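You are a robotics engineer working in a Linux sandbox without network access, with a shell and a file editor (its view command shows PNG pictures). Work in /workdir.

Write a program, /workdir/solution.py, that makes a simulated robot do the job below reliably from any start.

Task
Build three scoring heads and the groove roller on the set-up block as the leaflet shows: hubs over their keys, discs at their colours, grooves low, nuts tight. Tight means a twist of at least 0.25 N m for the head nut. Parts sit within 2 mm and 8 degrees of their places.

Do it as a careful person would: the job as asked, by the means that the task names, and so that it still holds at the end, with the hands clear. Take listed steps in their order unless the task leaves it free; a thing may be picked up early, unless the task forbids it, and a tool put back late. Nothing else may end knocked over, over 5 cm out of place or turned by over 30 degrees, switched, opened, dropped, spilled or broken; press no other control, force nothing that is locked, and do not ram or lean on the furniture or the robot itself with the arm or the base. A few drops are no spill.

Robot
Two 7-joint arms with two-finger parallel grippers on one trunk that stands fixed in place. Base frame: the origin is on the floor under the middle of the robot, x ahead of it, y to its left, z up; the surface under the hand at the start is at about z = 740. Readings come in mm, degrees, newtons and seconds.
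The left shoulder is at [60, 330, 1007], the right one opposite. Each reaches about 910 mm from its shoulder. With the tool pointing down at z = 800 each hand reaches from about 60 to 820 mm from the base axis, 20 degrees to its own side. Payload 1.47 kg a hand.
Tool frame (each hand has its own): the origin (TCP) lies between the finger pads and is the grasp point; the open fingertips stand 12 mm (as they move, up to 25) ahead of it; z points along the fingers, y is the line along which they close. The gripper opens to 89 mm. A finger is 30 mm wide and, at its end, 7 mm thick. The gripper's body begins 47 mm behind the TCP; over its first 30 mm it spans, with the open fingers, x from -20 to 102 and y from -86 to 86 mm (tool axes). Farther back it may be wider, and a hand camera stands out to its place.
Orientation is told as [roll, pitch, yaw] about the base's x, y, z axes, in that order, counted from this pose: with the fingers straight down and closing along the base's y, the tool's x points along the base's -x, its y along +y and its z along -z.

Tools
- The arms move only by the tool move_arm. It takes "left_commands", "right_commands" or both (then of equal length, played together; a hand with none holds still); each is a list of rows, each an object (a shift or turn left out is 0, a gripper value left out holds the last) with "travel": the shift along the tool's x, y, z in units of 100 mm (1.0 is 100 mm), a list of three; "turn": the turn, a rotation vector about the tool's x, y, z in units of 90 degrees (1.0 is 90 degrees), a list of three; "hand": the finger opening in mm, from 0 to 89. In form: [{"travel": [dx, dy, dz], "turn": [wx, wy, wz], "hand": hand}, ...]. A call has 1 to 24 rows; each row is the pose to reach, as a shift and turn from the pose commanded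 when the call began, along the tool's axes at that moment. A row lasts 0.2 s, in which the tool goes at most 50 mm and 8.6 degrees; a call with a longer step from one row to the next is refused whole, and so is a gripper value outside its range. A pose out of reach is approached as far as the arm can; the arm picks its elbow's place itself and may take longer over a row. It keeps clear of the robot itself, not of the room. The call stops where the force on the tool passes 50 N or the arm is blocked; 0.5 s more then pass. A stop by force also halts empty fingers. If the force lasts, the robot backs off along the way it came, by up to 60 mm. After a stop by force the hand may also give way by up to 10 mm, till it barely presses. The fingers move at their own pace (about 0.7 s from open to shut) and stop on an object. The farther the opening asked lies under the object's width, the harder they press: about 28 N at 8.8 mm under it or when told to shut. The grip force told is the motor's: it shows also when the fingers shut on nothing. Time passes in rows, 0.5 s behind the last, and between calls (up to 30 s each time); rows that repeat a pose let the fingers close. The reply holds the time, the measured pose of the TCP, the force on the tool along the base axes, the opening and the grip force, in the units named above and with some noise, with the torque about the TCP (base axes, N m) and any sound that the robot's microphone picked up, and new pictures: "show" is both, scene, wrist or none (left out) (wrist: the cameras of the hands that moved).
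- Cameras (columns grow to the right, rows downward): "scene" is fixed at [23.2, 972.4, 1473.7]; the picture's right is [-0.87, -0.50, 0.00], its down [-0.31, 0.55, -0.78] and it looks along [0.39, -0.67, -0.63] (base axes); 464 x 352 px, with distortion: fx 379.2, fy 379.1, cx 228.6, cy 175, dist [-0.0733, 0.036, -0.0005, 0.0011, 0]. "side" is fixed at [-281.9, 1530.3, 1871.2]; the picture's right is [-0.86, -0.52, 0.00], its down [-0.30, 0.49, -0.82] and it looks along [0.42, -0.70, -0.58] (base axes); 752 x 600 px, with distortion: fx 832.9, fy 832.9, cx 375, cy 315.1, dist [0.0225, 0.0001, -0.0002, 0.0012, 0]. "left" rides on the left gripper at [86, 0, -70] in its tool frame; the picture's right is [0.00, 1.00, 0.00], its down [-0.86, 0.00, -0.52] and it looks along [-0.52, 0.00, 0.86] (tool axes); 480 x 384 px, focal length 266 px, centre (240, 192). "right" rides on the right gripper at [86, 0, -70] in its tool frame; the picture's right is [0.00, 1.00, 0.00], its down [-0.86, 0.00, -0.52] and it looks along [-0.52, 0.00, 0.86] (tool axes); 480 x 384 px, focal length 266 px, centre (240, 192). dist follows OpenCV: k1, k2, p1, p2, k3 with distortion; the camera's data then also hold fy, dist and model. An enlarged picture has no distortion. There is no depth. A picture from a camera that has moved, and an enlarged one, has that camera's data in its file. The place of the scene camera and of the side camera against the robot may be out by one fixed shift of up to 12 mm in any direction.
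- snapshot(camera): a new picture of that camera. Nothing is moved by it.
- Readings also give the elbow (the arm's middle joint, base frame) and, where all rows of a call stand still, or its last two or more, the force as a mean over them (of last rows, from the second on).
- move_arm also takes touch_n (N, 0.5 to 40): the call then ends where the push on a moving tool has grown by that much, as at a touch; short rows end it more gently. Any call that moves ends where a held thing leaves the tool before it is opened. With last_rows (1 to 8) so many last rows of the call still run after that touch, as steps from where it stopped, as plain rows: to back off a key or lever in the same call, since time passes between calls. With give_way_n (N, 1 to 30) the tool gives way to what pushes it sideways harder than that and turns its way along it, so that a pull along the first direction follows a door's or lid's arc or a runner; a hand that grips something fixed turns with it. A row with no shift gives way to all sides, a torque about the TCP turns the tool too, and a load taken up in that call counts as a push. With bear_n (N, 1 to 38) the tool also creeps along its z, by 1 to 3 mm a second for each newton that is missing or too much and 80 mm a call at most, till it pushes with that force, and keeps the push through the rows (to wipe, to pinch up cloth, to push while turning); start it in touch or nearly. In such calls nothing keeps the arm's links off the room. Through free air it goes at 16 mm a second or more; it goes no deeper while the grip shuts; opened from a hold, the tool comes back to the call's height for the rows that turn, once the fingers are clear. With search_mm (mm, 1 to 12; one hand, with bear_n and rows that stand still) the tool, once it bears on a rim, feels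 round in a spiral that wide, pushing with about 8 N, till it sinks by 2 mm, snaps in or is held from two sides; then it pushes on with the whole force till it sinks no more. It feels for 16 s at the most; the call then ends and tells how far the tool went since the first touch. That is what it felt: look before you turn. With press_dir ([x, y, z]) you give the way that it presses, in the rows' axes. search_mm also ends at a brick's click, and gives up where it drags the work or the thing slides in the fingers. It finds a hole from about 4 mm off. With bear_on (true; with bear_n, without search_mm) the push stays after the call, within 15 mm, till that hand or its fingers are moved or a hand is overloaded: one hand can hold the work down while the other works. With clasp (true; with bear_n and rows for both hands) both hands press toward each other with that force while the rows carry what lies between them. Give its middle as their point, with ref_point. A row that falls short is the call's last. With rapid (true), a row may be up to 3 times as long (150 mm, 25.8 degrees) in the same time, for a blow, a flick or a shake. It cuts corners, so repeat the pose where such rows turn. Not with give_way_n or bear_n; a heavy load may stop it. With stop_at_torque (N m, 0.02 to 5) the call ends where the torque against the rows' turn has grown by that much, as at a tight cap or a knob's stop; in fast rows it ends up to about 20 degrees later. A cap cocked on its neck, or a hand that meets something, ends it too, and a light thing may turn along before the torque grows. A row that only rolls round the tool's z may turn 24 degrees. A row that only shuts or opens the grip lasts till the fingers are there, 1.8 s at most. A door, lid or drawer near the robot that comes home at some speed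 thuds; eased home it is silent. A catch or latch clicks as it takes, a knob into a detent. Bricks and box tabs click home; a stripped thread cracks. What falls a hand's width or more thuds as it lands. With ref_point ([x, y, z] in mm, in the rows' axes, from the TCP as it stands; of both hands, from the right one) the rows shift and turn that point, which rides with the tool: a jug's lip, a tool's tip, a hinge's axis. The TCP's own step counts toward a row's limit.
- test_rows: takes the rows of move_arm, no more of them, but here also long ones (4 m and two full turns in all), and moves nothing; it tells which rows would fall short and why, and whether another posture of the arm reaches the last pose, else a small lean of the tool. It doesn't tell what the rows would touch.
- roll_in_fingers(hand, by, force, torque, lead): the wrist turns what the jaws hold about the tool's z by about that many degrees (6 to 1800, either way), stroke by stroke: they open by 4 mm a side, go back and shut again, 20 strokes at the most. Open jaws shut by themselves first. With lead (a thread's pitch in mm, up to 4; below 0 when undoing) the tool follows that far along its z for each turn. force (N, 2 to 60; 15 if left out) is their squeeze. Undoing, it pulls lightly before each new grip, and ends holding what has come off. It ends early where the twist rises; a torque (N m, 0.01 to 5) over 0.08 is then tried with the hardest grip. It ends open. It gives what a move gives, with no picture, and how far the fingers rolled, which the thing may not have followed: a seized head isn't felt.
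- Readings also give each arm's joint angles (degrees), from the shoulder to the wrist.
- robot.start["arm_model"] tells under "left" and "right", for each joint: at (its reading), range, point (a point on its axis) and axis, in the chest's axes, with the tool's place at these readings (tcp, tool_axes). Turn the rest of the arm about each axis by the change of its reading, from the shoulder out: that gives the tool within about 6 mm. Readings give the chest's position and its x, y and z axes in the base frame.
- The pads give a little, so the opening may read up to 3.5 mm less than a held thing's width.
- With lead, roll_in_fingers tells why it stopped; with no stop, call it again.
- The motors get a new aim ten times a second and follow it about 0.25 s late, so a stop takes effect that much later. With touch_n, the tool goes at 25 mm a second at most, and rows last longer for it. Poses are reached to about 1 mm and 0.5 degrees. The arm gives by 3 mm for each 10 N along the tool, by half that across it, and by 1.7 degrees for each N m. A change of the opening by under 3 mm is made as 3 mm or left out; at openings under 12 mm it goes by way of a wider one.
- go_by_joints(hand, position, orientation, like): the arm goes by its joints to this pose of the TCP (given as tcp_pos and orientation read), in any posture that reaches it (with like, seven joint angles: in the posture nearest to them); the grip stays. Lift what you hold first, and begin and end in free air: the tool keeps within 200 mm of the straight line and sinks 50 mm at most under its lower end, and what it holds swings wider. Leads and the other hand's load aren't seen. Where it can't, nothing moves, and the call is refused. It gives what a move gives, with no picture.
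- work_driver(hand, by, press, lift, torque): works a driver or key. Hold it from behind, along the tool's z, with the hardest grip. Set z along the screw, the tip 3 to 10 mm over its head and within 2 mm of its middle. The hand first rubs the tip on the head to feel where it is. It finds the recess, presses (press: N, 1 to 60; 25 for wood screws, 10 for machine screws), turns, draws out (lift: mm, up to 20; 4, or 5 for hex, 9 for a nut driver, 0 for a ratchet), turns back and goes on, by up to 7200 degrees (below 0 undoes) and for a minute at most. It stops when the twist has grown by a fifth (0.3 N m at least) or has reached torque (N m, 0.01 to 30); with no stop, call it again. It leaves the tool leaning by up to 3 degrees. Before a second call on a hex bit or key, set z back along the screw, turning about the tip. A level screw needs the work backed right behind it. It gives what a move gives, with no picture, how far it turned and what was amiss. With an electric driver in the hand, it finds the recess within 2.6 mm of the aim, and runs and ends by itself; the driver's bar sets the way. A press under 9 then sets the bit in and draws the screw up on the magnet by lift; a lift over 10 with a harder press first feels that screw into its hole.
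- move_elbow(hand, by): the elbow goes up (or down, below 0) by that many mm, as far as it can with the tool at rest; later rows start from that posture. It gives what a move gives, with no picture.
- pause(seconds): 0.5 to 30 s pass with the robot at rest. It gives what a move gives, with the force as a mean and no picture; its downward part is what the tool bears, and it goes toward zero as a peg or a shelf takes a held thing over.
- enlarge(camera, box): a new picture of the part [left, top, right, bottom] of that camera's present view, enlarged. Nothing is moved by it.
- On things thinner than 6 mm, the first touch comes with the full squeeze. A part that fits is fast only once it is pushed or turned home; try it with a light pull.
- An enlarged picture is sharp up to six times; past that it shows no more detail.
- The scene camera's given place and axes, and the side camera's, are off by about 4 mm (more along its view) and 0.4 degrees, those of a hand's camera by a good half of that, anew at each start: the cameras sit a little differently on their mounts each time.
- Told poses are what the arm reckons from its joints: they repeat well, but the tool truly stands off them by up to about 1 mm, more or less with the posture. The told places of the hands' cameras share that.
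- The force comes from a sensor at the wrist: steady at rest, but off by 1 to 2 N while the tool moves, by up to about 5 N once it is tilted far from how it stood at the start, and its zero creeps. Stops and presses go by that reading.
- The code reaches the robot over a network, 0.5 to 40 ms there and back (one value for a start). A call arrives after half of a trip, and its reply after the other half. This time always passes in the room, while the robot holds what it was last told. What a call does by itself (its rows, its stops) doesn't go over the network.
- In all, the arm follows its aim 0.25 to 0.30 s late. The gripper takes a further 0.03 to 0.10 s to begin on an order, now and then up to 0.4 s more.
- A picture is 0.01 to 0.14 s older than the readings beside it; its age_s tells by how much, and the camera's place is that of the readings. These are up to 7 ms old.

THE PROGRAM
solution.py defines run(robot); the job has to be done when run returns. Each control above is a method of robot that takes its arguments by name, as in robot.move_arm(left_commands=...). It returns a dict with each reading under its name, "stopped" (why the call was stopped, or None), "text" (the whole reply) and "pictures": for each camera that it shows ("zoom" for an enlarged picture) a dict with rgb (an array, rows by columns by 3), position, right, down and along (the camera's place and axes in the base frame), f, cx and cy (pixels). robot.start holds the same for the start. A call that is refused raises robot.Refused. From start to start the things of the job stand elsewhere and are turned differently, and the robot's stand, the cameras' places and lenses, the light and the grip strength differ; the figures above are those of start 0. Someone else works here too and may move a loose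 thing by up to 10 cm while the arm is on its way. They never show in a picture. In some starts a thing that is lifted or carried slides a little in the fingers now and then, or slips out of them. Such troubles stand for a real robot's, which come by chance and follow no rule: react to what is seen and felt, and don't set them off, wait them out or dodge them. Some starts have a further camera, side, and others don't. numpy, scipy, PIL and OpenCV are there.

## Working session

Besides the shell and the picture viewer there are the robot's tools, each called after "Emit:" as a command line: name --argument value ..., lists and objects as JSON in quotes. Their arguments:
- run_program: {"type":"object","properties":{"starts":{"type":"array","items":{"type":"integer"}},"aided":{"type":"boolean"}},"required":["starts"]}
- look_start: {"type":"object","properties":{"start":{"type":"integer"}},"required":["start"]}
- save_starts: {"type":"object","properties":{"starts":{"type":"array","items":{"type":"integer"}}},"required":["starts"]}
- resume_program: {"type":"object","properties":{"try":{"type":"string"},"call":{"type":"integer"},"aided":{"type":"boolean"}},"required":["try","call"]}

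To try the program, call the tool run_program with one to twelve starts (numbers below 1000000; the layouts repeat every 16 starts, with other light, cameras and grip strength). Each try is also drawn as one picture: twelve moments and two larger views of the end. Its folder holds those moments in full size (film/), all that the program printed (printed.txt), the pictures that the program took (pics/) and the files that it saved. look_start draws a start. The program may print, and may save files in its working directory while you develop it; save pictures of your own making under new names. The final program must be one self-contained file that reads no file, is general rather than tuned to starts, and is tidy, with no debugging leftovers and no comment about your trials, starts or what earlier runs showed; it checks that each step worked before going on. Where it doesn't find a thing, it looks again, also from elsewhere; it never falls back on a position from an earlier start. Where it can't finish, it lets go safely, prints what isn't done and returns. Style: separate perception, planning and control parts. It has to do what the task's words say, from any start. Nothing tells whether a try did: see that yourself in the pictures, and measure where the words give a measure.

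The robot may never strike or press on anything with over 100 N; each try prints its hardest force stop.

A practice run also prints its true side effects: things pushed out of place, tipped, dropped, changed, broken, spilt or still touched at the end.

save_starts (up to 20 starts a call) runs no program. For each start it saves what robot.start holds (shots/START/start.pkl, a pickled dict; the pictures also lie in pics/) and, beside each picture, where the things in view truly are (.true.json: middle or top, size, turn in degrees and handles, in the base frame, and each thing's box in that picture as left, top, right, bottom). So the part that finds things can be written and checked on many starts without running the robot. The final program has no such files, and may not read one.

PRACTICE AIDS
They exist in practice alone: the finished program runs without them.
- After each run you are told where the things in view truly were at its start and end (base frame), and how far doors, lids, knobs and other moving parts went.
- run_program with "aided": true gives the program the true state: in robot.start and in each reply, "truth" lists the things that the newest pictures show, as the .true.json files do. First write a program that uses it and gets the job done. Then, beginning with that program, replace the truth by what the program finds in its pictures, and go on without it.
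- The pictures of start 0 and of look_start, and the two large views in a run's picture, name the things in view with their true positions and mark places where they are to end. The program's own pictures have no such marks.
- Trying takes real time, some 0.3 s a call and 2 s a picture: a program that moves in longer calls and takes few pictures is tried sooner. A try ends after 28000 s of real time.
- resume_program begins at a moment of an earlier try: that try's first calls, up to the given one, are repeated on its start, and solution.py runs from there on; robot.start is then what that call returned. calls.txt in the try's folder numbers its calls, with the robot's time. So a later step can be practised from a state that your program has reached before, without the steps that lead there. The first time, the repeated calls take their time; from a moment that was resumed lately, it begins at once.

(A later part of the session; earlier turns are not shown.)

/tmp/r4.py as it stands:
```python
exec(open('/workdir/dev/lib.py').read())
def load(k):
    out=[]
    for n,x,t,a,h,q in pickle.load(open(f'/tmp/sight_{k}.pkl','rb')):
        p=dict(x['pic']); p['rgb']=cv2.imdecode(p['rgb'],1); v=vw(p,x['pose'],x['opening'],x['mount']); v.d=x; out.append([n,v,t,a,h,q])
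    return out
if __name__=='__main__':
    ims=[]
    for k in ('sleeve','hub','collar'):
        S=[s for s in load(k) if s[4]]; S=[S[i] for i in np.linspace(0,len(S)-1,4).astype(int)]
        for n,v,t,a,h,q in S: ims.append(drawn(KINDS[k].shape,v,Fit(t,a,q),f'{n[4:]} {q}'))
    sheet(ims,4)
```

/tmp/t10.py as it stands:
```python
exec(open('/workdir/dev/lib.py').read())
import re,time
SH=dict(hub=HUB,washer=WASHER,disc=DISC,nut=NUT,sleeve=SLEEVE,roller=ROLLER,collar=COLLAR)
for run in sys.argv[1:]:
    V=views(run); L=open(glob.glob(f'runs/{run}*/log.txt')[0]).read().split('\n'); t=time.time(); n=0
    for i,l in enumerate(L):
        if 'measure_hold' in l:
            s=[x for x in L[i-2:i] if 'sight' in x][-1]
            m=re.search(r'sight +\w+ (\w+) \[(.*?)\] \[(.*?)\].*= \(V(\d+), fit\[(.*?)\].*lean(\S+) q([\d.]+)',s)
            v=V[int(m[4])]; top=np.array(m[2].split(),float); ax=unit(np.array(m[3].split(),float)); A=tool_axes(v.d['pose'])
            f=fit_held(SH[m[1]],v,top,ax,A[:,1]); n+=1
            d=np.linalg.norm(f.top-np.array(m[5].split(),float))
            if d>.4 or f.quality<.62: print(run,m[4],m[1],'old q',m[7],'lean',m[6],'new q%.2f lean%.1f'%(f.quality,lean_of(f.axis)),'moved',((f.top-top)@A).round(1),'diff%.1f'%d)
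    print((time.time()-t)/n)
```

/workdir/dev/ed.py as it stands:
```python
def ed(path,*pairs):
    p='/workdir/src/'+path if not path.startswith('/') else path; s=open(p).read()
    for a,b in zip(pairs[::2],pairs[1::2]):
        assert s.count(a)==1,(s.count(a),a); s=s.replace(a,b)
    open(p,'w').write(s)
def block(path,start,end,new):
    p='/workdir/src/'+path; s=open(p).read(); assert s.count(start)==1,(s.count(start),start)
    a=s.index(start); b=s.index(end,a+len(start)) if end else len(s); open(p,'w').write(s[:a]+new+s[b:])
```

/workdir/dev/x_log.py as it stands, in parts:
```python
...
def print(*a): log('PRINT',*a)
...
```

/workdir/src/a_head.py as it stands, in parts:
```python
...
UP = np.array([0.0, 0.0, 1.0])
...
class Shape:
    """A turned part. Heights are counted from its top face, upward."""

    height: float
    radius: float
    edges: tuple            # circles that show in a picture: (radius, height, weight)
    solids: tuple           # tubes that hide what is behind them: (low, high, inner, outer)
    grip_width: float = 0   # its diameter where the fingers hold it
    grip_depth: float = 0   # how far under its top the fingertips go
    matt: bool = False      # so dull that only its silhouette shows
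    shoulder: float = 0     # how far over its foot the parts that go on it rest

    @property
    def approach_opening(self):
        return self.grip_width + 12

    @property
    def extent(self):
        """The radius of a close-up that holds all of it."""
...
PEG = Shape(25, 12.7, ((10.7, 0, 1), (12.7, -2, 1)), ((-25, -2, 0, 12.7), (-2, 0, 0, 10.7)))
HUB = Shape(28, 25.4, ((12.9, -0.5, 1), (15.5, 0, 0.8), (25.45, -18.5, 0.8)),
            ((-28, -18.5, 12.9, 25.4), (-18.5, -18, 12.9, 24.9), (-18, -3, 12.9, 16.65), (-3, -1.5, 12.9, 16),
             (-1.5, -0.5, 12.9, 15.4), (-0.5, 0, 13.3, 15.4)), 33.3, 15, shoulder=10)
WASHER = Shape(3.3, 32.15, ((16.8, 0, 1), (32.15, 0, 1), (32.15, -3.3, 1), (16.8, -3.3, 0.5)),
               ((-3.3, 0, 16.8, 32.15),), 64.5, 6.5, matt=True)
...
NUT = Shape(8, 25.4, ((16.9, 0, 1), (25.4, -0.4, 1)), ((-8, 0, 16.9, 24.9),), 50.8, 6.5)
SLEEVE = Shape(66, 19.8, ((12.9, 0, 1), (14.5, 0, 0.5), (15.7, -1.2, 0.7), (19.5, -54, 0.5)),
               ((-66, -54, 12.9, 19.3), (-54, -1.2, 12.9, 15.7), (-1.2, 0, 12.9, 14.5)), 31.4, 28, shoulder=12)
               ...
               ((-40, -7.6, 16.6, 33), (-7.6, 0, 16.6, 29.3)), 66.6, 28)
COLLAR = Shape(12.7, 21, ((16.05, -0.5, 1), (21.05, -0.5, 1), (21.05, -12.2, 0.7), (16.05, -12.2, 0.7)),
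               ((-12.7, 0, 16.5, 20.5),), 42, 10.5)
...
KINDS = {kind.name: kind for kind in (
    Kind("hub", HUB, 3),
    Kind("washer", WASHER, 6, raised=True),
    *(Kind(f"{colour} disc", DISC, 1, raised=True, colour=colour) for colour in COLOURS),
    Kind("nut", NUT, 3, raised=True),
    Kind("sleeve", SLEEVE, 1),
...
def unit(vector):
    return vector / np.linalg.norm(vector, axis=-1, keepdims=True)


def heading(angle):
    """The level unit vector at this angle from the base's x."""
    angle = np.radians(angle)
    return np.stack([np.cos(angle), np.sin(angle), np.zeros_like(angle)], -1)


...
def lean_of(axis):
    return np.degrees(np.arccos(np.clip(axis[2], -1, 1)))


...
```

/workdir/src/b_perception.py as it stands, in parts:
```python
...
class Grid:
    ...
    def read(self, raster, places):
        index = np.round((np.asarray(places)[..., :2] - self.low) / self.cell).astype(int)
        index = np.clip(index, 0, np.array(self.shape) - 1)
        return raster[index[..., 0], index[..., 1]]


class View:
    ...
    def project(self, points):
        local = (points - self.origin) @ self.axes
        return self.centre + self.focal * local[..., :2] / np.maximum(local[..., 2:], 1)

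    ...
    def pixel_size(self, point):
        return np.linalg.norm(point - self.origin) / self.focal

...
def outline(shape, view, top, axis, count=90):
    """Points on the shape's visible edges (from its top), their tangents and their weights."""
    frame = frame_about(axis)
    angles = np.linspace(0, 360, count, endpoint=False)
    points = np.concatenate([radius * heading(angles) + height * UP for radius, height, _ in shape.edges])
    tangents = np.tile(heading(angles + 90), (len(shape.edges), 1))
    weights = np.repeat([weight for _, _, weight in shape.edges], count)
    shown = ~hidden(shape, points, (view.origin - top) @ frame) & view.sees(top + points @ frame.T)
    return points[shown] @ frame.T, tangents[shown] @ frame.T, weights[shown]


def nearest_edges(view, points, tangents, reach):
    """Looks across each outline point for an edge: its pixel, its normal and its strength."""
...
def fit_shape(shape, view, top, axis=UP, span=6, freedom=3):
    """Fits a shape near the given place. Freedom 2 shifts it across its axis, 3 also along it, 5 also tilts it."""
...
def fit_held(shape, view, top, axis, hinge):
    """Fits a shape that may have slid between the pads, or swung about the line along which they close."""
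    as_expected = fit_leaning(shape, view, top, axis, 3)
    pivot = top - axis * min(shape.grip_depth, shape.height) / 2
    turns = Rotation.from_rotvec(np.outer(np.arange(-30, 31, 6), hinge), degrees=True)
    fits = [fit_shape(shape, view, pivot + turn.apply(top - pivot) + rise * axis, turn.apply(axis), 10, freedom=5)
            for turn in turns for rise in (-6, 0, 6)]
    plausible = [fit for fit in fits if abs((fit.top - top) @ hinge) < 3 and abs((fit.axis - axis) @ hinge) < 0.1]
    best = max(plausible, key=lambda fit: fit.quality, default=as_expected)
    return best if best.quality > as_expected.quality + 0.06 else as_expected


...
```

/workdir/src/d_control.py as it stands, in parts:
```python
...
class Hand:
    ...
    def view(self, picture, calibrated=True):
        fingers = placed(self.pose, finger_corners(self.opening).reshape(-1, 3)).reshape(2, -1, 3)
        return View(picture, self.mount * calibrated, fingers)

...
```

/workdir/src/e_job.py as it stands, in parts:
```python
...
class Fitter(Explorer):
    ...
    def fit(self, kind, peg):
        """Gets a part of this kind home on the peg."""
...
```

View /tmp/a.png

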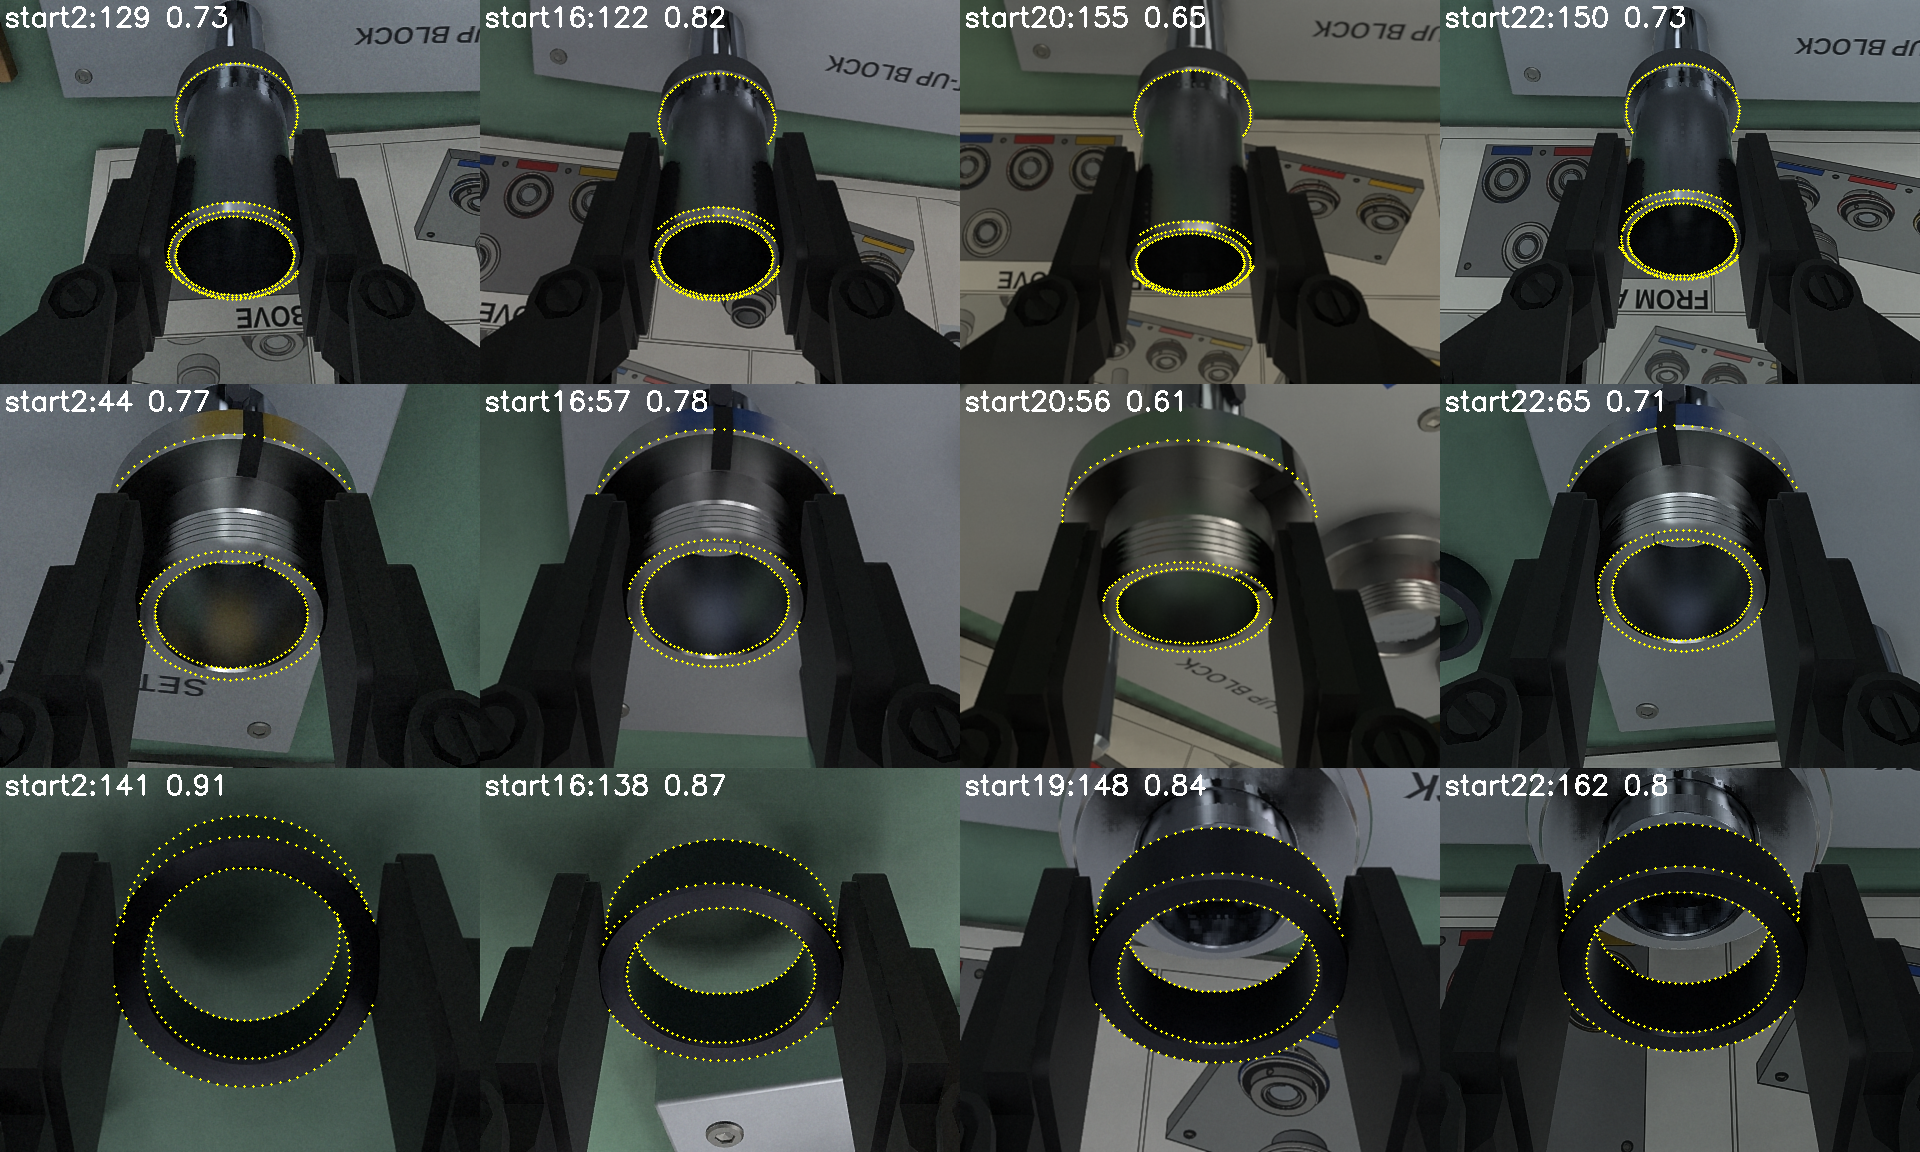

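```bash
cd /workdir; cat > /tmp/r5.py <<'E'
exec(open('/tmp/r4.py').read().split("if __name__")[0])
import dataclasses
def refine(k,E,free):
    base=KINDS[k].shape; S=[s for s in load(k) if s[5]>.6][:40]
    for it in range(4):
        sh=dataclasses.replace(base,edges=tuple(E))
        for s in S:
            f=fit_shape(sh,s[1],s[2],s[3],span=0,freedom=5 if s[4] else 3); s[2],s[3],s[5]=f.top,f.axis,f.quality
        new=[];qs=[]
        for (r,h,w),fr in zip(E,free):
            one=dataclasses.replace(sh,edges=((r,h,1),)); J=[];M=[];W=[]
            for n,v,t,a,*_ in S:
                p,tg,_=outline(one,v,t,a)
                if len(p)<5: continue
                px=v.pixel_size(t); found,nn,st=nearest_edges(v,t+p,tg,max(.4/px,2))
                rad=unit(p-np.outer(p@a,a)); m0=((v.project(t+p)-found)*nn).sum(1)*px
                J.append(np.stack([(((v.project(t+p+.01*d)-found)*nn).sum(1)*px-m0)/.01 for d in (rad,a)],1)); M.append(m0); W.append(st)
            J,M,W=map(np.concatenate,(J,M,W)); d=np.zeros(2)
            if fr: d[fr]=least_squares(lambda x:(M+J[:,fr]@x)*W,np.zeros(len(fr)),loss='cauchy',f_scale=.1).x
            new.append((round(float(r+d[0]),2),round(float(h+d[1]),2),w)); qs.append('%.2f/%d'%(np.mean(W*(abs(M)<.22)),len(M)/len(S)))
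        E=new
    print(k,E,qs,'q',np.mean([s[5] for s in S if s[4]]).round(2),np.mean([s[5] for s in S if not s[4]]).round(2),'held leans',np.round([lean_of(s[3]) for s in S if s[4]],1))
refine('hub',[(12.9,-.5,1),(15.5,0,.8),(25.45,-18.5,.8),(25.45,-27.5,.4),(24.9,-17.95,.4),(13.4,0,.4)],[[0,1],[0],[0,1],[1],[0,1],[0]])
refine('sleeve',[(12.9,0,1),(14.5,0,.5),(15.7,-1.2,.7),(19.5,-54,.5),(19.5,-65.5,.4)],[[0,1],[0],[0,1],[0,1],[1]])
E
python3 /tmp/r5.py; cat /tmp/t4.py | head -40; cat /tmp/t6.py | head -40
```

```text
hub [(12.93, -0.5, 1), (15.47, 0.0, 0.8), (25.48, -18.76, 0.8), (25.45, -27.33, 0.4), (24.82, -18.12, 0.4), (13.21, 0.0, 0.4)] ['0.78/90', '0.87/86', '0.75/56', '0.65/38', '0.85/56', '0.65/90'] q 0.77 0.77 held leans [0.2 0.2 0.3 0.  0.3 0.1 0.4 0.3 0.4 0.4]
sleeve [(12.84, -0.08, 1), (14.48, 0.0, 0.5), (15.68, -1.36, 0.7), (19.64, -53.75, 0.5), (19.5, -65.6, 0.4)] ['0.86/90', '0.68/86', '0.69/76', '0.73/58', '0.33/43'] q 0.76 0.75 held leans [0.6 0.6 0.9 0.6 0.5 0.3]
exec(open('/workdir/dev/lib.py').read())
import collections
Q=collections.defaultdict(list); E=[]; ims=[]
for name,g in gathered():
    for d in g['data']:
        for n,top,yaw,pic in d['zooms']:
            v=vw(pic,d['pose']); r=identify(v,top,(740,757))
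            if r is None or r[0].name!=n: print('wrong',name,n,r); continue
            Q[n].append(r[1].quality)
            if n=='hub':
                k,c=keyway_direction(v,r[1]); E.append((wrap(np.degrees(np.arctan2(k[1],k[0]))-yaw+90),c))
    b=Bench(); b.middle=g['middle']; col={}
    for d in g['data'][2:3]+g['data'][5:6]:
        v=vw(d['pic'],d['pose']); be,le=b.block_offsets(b.grid.xy); P=b.grid.at_height(740)[(be>-190)&(be<-70)&(le<130)&(le>-400)]
        col[d['side']]=np.median(v.colours(P[v.sees(P)]),0)
    for d in g['data']:
        v=vw(d['pic'],d['pose']); b.bare|=bare_bench(v,b.grid,740,col[d['side']])
    im=np.dstack([b.leaflets()*255,b.bare*160,b.on_block(b.grid.xy)*255]).astype(np.uint8); ims.append(im[::-1,::-1][40:320,50:570])
    lf=b.leaflets(); nf=0; seen=set(); 
    for d in g['data']:
        v=vw(d['pic'],d['pose']); grid=Grid(v.origin[:2]-[100,420],v.origin[:2]+[520,420],1.5); done=[]
        for t in likely_places(v,grid,740,KINDS.values()):
            if b.grid.read(lf,t) or b.on_block(t) or b.block_offsets(t)[0]<-215 or b.block_offsets(t)[1]<-520 or any(apart(v.along_sight(t,o[2]),o)<30 for o in done): continue
            done.append(t); m=[xy for xy,(n,z,y) in g['T'].items() if apart(v.along_sight(t,z),xy)<10]
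            if m: seen.add(m[0])
            else: nf+=1
    print(name,'false+2nuts',nf,'missed',[(n,xy) for xy,(n,z,y) in g['T'].items() if xy not in seen],{k:c.tolist() for k,c in col.items()})
for n,q in Q.items(): print(n,np.percentile(q,[0,10,50]).round(2))
print(np.array(sorted(E,key=lambda e:e[1])).round(2).T)
sheet(ims,3)
exec(open('/workdir/dev/lib.py').read())
import collections
maps=collections.defaultdict(list); rep=collections.defaultdict(list)
RS=np.arange(11,36.01,.05)
for run in ('015_start16','015_start19','015_start22'):
    V=views(run); out,bz=pickle.load(open(f'runs/{run}/bundle.pkl','rb'))
    for name in dict.fromkeys(n for n,_,_ in out):
        sh=KINDS[name].shape; F=[(V[i],fit_shape(sh,V[i],t,span=8)) for n,t,i in out if n==name]
        if name=='roller' and run.endswith('16'): print('roller 16',[(v.d['call'],round(f.quality,2)) for v,f in F])
        F=[(v,f) for v,f in F if f.quality>.5]
        if len(F)<3: continue
        A=np.zeros((3,3)); b=np.zeros(3)
        for v,f in F: r=unit(f.top-v.origin); M=np.eye(3)-np.outer(r,r); A+=M; b+=M@f.top
        c=np.linalg.solve(A,b)
        rep[name].append('z%+.2f q%.2f along%%[%s] perp%.2f'%(c[2]-KINDS[name].laid_out_top(bz),np.mean([f.quality for v,f in F]),' '.join('%.1f'%(100*(f.top-c)@unit(c-v.origin)/np.linalg.norm(c-v.origin)) for v,f in F),max(np.linalg.norm(np.cross(f.top-c,unit(c-v.origin))) for v,f in F)))
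        if len(sys.argv)>1:
          HS=np.arange(1.5,-sh.height-1.5,-.1); HS=HS[(HS>-13)|((name=='hub')&(HS<-16.5)&(HS>-20))|((name=='sleeve')&(HS<-52)&(HS>-57))]
          for v,f in F:
            top=v.along_sight(f.top,c[2]); im=v.smoothed(.8); g=np.sqrt(cv2.Sobel(im,cv2.CV_32F,1,0)**2+cv2.Sobel(im,cv2.CV_32F,0,1)**2).sum(2)/8; g=g/(g+15)
            toward=direction_of(v.origin-top); ch=[]
            for angs in (np.arange(-50,51,10),np.r_[np.arange(75,106,6),-np.arange(75,106,6)],np.arange(130,231,10)):
                ch.append(np.mean([v.sample(g,top+RS[None,:,None]*heading(toward+a)+HS[:,None,None]*UP) for a in angs],0))
            maps[name].append(np.dstack(ch))
for k,r in rep.items(): print(k); [print('   ',x) for x in r]
if len(sys.argv)>1:
  ims=[]
  for k,m in maps.items():
    im=cv2.resize((np.mean(m,0)*420).clip(0,255).astype(np.uint8),None,fx=1.6,fy=1.6*2,interpolation=cv2.INTER_LINEAR)
    for r in range(12,36): x=int((r-11)*32); cv2.line(im,(x,40),(x,56),(255,255,255)); cv2.putText(im,str(r),(x-8,12),0,.4,(255,255,255))
    for r,h,w in KINDS[k].shape.edges:
        if h>-13: cv2.circle(im,(int((r-11)*32),int((1.5-h)*32)),5,(255,255,0),1)
    cv2.putText(im,k,(300,100),0,1,(255,255,255)); ims.append(im[:{'washer':210,'red disc':170,'nut':150,'hub':150,'sleeve':150,'roller':340,'collar':150}[k]])
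  L,R=np.vstack(ims[:4]),np.vstack(ims[4:]); h=max(len(L),len(R))
  cv2.imwrite('/tmp/a.png',np.hstack([np.pad(x,((0,h-len(x)),(0,0),(0,0))) for x in (L,R)])[:,:,::-1])
```

```bash
cd /workdir; cat > /tmp/e.py <<'E'
exec(open('/workdir/dev/ed.py').read())
ed('a_head.py',
"""    grip_depth: float = 0   # how far under its top the fingertips go
""","""    grip_depth: float = 0   # how far under its top the fingertips go
    fine_edges: tuple = ()  # further circles that show only in a close-up
""")
block('a_head.py','HUB = Shape(','WASHER = ',"""HUB = Shape(28, 25.4, ((12.9, -0.5, 1), (15.5, 0, 0.8), (25.45, -18.7, 0.7)),
            ((-28, -18.7, 12.9, 25.4), (-18.7, -18.1, 12.9, 24.8), (-18.1, -3, 12.9, 16.65), (-3, -1.5, 12.9, 16),
             (-1.5, -0.5, 12.9, 15.4), (-0.5, 0, 13.3, 15.4)), 33.3, 15,
            ((24.85, -18.1, 0.7), (25.45, -27.35, 0.6)), shoulder=10)
""")
block('a_head.py','SLEEVE = Shape(','COLLAR = ',"""SLEEVE = Shape(66, 19.8, ((12.85, 0, 1), (14.5, 0, 0.5), (15.7, -1.3, 0.7), (19.65, -53.7, 0.6)),
               ((-66, -53.7, 12.9, 19.5), (-53.7, -1.3, 12.9, 15.7), (-1.3, 0, 12.9, 14.5)), 31.4, 28, shoulder=12.7)
ROLLER = Shape(40, 33.3, ((15.95, -0.85, 1), (28.8, 0, 1), (33, -7, 0.7)),
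               ((-40, -36, 16, 29.6), (-36, -8.55, 16, 33.28), (-8.55, -7, 16, 33), (-7, -0.85, 16, 29.6),
                (-0.85, 0, 16.8, 28.8)), 66.6, 28,
               ((16.8, 0, 0.7), (29.6, -0.85, 0.7), (33.3, -8.55, 0.7), (33.3, -25.7, 0.7)))
""")
ed('b_perception.py',
"""    points = np.concatenate([radius * heading(angles) + height * UP for radius, height, _ in shape.edges])
    tangents = np.tile(heading(angles + 90), (len(shape.edges), 1))
    weights = np.repeat([weight for _, _, weight in shape.edges], count)
""","""    edges = shape.edges + shape.fine_edges
    points = np.concatenate([radius * heading(angles) + height * UP for radius, height, _ in edges])
    tangents = np.tile(heading(angles + 90), (len(edges), 1))
    weights = np.repeat([weight for _, _, weight in edges], count)
""",
"""    plausible = [fit for fit in fits if abs((fit.top - top) @ hinge) < 3 and abs((fit.axis - axis) @ hinge) < 0.1]
""","""    plausible = [fit for fit in fits if abs((fit.top - top) @ hinge) < 3 and abs((fit.axis - axis) @ hinge) < 0.1
                 and fit.axis @ unit(view.origin - fit.top) > 0.25]
""")
E
python3 /tmp/e.py; sed -i 's/d>.4 or f.quality<.62/d>.7 or f.quality<.55/' /tmp/t10.py; (python3 /tmp/t10.py 017_start20 017_start16 > /tmp/o1 &  python3 /tmp/t10.py 017_start22 017_start19 >/tmp/o2; wait); cat /tmp/o1 /tmp/o2; python3 /tmp/t4.py | cut -c1-150 | head -24
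```

```text
017_start20 101 washer old q 0.53 lean 0.3 new q0.53 lean0.3 moved [-0.4 -1.2 -0.1] diff0.1
017_start20 160 roller old q 0.79 lean 1.0 new q0.88 lean0.2 moved [-0.5 -0.6  0.1] diff1.8
017_start20 165 roller old q 0.69 lean 1.0 new q0.78 lean0.3 moved [-0.8 -0.5  0.2] diff1.5
017_start20 166 roller old q 0.69 lean 0.5 new q0.81 lean0.2 moved [-1.6  0.1  1.9] diff3.1
017_start20 167 roller old q 0.64 lean 0.4 new q0.85 lean0.2 moved [-1.9  0.1  2. ] diff3.4
017_start20 168 roller old q 0.71 lean 6.8 new q0.81 lean7.4 moved [-5.4 -0.6  2.7] diff2.2
017_start20 169 roller old q 0.64 lean 0.3 new q0.83 lean1.3 moved [-1.4 -0.6  3.2] diff2.1
0.8288005899499964
017_start16 127 roller old q 0.78 lean 0.1 new q0.85 lean0.1 moved [-1.2  0.4  0.9] diff1.3
0.6949517726898193
017_start22 47 hub old q 0.50 lean 1.9 new q0.77 lean0.3 moved [-0.7  0.8  4.3] diff7.9
017_start22 48 hub old q 0.46 lean 0.2 new q0.81 lean16.0 moved [-8.6  0.7  4.4] diff11.3
017_start22 49 hub old q 0.32 lean 0.3 new q0.83 lean20.7 moved [-10.8   0.2   5.1] diff11.1
017_start22 50 hub old q 0.69 lean 3.1 new q0.81 lean3.0 moved [-7.5  0.6  4.3] diff0.8
017_start22 155 roller old q 0.71 lean 0.9 new q0.80 lean0.2 moved [-2.2  0.7 -1.3] diff1.7
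017_start22 156 roller old q 0.70 lean 1.3 new q0.81 lean0.1 moved [-0.  -0.4  2.5] diff2.7
017_start22 157 roller old q 0.80 lean 0.4 new q0.81 lean0.4 moved [-1.1  0.5  2.1] diff1.0
0.7088747299634494
017_start19 131 roller old q 0.66 lean 0.1 new q0.80 lean0.1 moved [ 0.5 -0.5  0.1] diff0.8
017_start19 132 roller old q 0.68 lean 0.1 new q0.82 lean0.1 moved [-0.4  0.   0.8] diff1.0
0.7102007031440735
010_start2 false+2nuts 11 missed [] {'left': [72.0, 96.0, 86.0], 'right': [71.0, 92.0, 82.0]}
011_start7 false+2nuts 18 missed [('collar', (893.0, -242.0))] {'left': [102.0, 128.0, 109.0], 'right': [99.0, 126.0, 111.0]}
012_start1 false+2nuts 11 missed [] {'left': [70.0, 89.0, 77.0], 'right': [74.0, 98.0, 87.0]}
012_start13 false+2nuts 13 missed [] {'left': [76.0, 106.0, 96.0], 'right': [84.0, 105.0, 93.0]}
012_start24 false+2nuts 11 missed [] {'left': [69.0, 91.0, 79.0], 'right': [92.0, 115.0, 100.0]}
012_start26 false+2nuts 8 missed [] {'left': [55.0, 74.0, 67.0], 'right': [76.0, 99.0, 89.0]}
012_start31 false+2nuts 12 missed [] {'left': [92.0, 116.0, 105.0], 'right': [100.0, 130.0, 123.0]}
012_start36 false+2nuts 14 missed [] {'left': [77.0, 93.0, 78.0], 'right': [91.0, 116.0, 101.0]}
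washer [0.66 0.74 0.83]
yellow disc [0.97 0.97 0.99]
red disc [0.95 0.97 0.98]
blue disc [0.95 0.97 0.98]
hub [0.62 0.69 0.73]
sleeve [0.68 0.69 0.76]
collar [0.89 0.9  0.91]
nut [0.71 0.76 0.84]
roller [0.7  0.75 0.79]
[[-0.27 -0.92 -0.66  0.35  0.47 -0.27 -0.18 -0.31 -0.09 -0.62  0.11  0.05
   0.41 -0.37  0.14 -0.53  0.07  0.01  0.13 -0.71 -0.35 -0.26 -0.05 -0.11
   0.   -0.1   0.19  0.17  0.46 -0.17  0.11  0.22 -0.02  0.18  0.15  0.03
   0.17 -0.47  0.02  0.66]
 [ 0.67  0.7   0.72  0.92  1.01  1.11  1.12  1.22  1.33  1.41  1.42  1.45
   1.53  1.58  1.62  1.73  1.75  1.79  1.8   1.82  1.83  1.85  1.86  1.88
   1.89  1.92  1.94  1.95  1.99  2.01  2.03  2.08  2.15  2.17  2.23  2.24
```

```bash
cd /workdir; for r in 016_start2 017_start16 017_start19 017_start20 017_start22; do echo == $r; grep -A0 -E "~roll_in" runs/$r/log.txt | cut -c1-330 | sed 's/  */ /g'; done; awk '/>fit +nut/{n++} n==1' runs/017_start16/log.txt | cut -c1-220 | sed 's/  */ /g' | grep -v "~move" | head -40
```

```text
== 016_start2
 355 577.6 ~roll_in_fingers fingers rolled: 1030.0 | strokes: 7
 356 624.5 ~roll_in_fingers fingers rolled: 433.0 | strokes: 5 | stopped: the twist at the wrist rose to the torque asked for
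--
 395 747.8 ~roll_in_fingers fingers rolled: 1020.0 | strokes: 7
 396 794.9 ~roll_in_fingers fingers rolled: 449.0 | strokes: 5 | stopped: the twist at the wrist rose to the torque asked for
--
 431 915.3 ~roll_in_fingers fingers rolled: 1010.0 | strokes: 7
 432 962.4 ~roll_in_fingers fingers rolled: 449.0 | strokes: 5 | stopped: the twist at the wrist rose to the torque asked for
== 017_start16
 316 511.8 ~roll_in_fingers fingers rolled: 1030.0 | strokes: 7
 317 558.1 ~roll_in_fingers fingers rolled: 427.0 | strokes: 5 | stopped: the twist at the wrist rose to the torque asked for
--
 335 645.9 ~roll_in_fingers fingers rolled: 1030.0 | strokes: 7
 336 692.0 ~roll_in_fingers fingers rolled: 421.0 | strokes: 5 | stopped: the twist at the wrist rose to the torque asked for
--
 354 780.2 ~roll_in_fingers fingers rolled: 1030.0 | strokes: 7
 355 826.2 ~roll_in_fingers fingers rolled: 421.0 | strokes: 5 | stopped: the twist at the wrist rose to the torque asked for
== 017_start19
 322 533.1 ~roll_in_fingers fingers rolled: 990.0 | strokes: 7
 323 562.1 ~roll_in_fingers fingers rolled: 180.0 | strokes: 2 | stopped: the grip shut on nothing
--
 333 608.5 ~roll_in_fingers fingers rolled: 289.0 | strokes: 5 | stopped: the twist at the wrist rose to the torque asked for
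--
 352 701.3 ~roll_in_fingers fingers rolled: 1030.0 | strokes: 7
 353 748.0 ~roll_in_fingers fingers rolled: 417.0 | strokes: 5 | stopped: the twist at the wrist rose to the torque asked for
--
 373 838.9 ~roll_in_fingers fingers rolled: 1030.0 | strokes: 7
 374 885.9 ~roll_in_fingers fingers rolled: 417.0 | strokes: 5 | stopped: the twist at the wrist rose to the torque asked for
== 017_start20
 321 525.6 ~roll_in_fingers fingers rolled: 1020.0 | strokes: 7
 322 571.9 ~roll_in_fingers fingers rolled: 420.0 | strokes: 5 | stopped: the twist at the wrist rose to the torque asked for
--
 390 754.9 ~roll_in_fingers fingers rolled: 1020.0 | strokes: 7
 391 756.8 ~roll_in_fingers fingers rolled: 0.0 | strokes: 0 | stopped: the grip shut on nothing
--
 402 804.8 ~roll_in_fingers fingers rolled: 444.0 | strokes: 5 | stopped: the twist at the wrist rose to the torque asked for
--
 443 930.9 ~roll_in_fingers fingers rolled: 1020.0 | strokes: 7
 444 933.5 ~roll_in_fingers fingers rolled: 0.0 | strokes: 0 | stopped: the jaws are shut, and hold nothing
--
 458 985.6 ~roll_in_fingers fingers rolled: 434.0 | strokes: 5 | stopped: the twist at the wrist rose to the torque asked for
== 017_start22
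 346 524.0 ~roll_in_fingers fingers rolled: 1030.0 | strokes: 7
 347 569.0 ~roll_in_fingers fingers rolled: 426.0 | strokes: 5 | stopped: the twist at the wrist rose to the torque asked for
--
 368 661.9 ~roll_in_fingers fingers rolled: 1030.0 | strokes: 7
 369 708.0 ~roll_in_fingers fingers rolled: 419.0 | strokes: 5 | stopped: the twist at the wrist rose to the torque asked for
--
 419 853.6 ~roll_in_fingers fingers rolled: 1020.0 | strokes: 7
 420 899.9 ~roll_in_fingers fingers rolled: 444.0 | strokes: 5 | stopped: the twist at the wrist rose to the torque asked for
 301 424.6 >fit nut yellow-peg
 301 424.6 plan_carry nut[562.4 6.0 764.9] ([546.3 313.9 781.1]) (0) yellow-peg = carry c0.0 nut[562.4 6.0 764.9] hold[0.0 0.0 16.3] ax[0.000 0.000 -1.000] yaw112 -> [546.3 313.9 781.1] yaw113 
 301 424.6 >pick left carry c0.0 nut[562.4 6.0 764.9] hold[0.0 0.0 16.3] ax[0.000 0.000 -1.000] yaw112 -> [546.3 313.9 781.1] yaw113
 304 429.1 sight left nut [562.4 6.0 764.9] [0.000 0.000 1.000] 12 = (V105, fit[562.4 7.2 764.0] lean0.0 q0.76) 
 304 429.1 note nut[562.4 6.0 764.9] V105 fit[562.4 7.2 764.0] lean0.0 q0.76 = None 
 305 430.4 settle left [562.7 6.6 797.7 0.0 0.0 112.2] = None miss[0.121 0.371 -0.041 -0.100 0.100 0.209]
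 306 432.1 lower left 16.46 3 4 = 0.06 pose[562.8 6.9 781.3 -0.1 0.1 112.4] F[0.300 0.000 -0.100] M0.00 open63.2
 307 432.1 sight left nut [562.7 6.6 764.9] [0.000 0.000 1.000] 4 = (V106, fit[562.5 6.9 764.6] lean0.0 q0.86) 
 307 432.1 note nut[562.7 6.6 764.9] V106 fit[562.5 6.9 764.6] lean0.0 q0.86 = None 
 308 433.6 set_opening left 40.80 = None pose[562.8 6.9 781.5 -0.1 0.1 111.9] F[0.000 -0.100 -0.200] M0.00 open50.7
 309 434.5 lower left -8 4 20 = -0.40 pose[562.3 7.1 789.1 0.0 0.1 111.9] F[0.000 0.000 -1.000] M-0.01 open50.7
 309 434.5 >slide_on left yellow-peg 113.12
 313 445.9 sight left nut [545.3 313.5 799.5] [0.002 -0.001 1.000] = (V107, fit[544.8 313.6 799.6] ax[0.002 -0.001 1.000] lean0.1 q0.86) 
 313 445.9 measure_hold left = True hold[-0.2 0.5 16.3] ax[0.002 -0.000 -1.000]
 314 446.9 settle left [546.8 314.0 808.4 -0.0 0.1 113.1] = None miss[0.048 -0.152 0.484 0.000 -0.000 0.179]
 315 448.5 lower left 7.48 1.50 5 = 1.88 pose[547.0 314.0 803.3 0.0 0.0 113.4] F[0.000 0.400 0.200] M0.01 open50.7
 315 448.5 >tighten left yellow-peg
 316 511.8 ~roll_in_fingers fingers rolled: 1030.0 | strokes: 7
 317 558.1 ~roll_in_fingers fingers rolled: 427.0 | strokes: 5 | stopped: the twist at the wrist rose to the torque asked for
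 317 558.1 >let_go left [546.3 313.9 781.1]
 318 559.5 set_opening left 62.80 = None pose[547.3 313.5 800.0 -0.1 0.6 137.8] F[-0.100 0.200 -0.300] M0.00 open62.8
 320 560.6 sight left nut [546.3 313.9 781.1] [0.000 0.000 1.000] 4 = (V108, fit[546.2 314.1 780.2] ax[0.011 -0.004 1.000] lean0.7 q0.87) 
 320 560.6 note nut[546.3 313.9 781.1] V108 fit[546.2 314.1 780.2] ax[0.011 -0.004 1.000] lean0.7 q0.87 = None 
```

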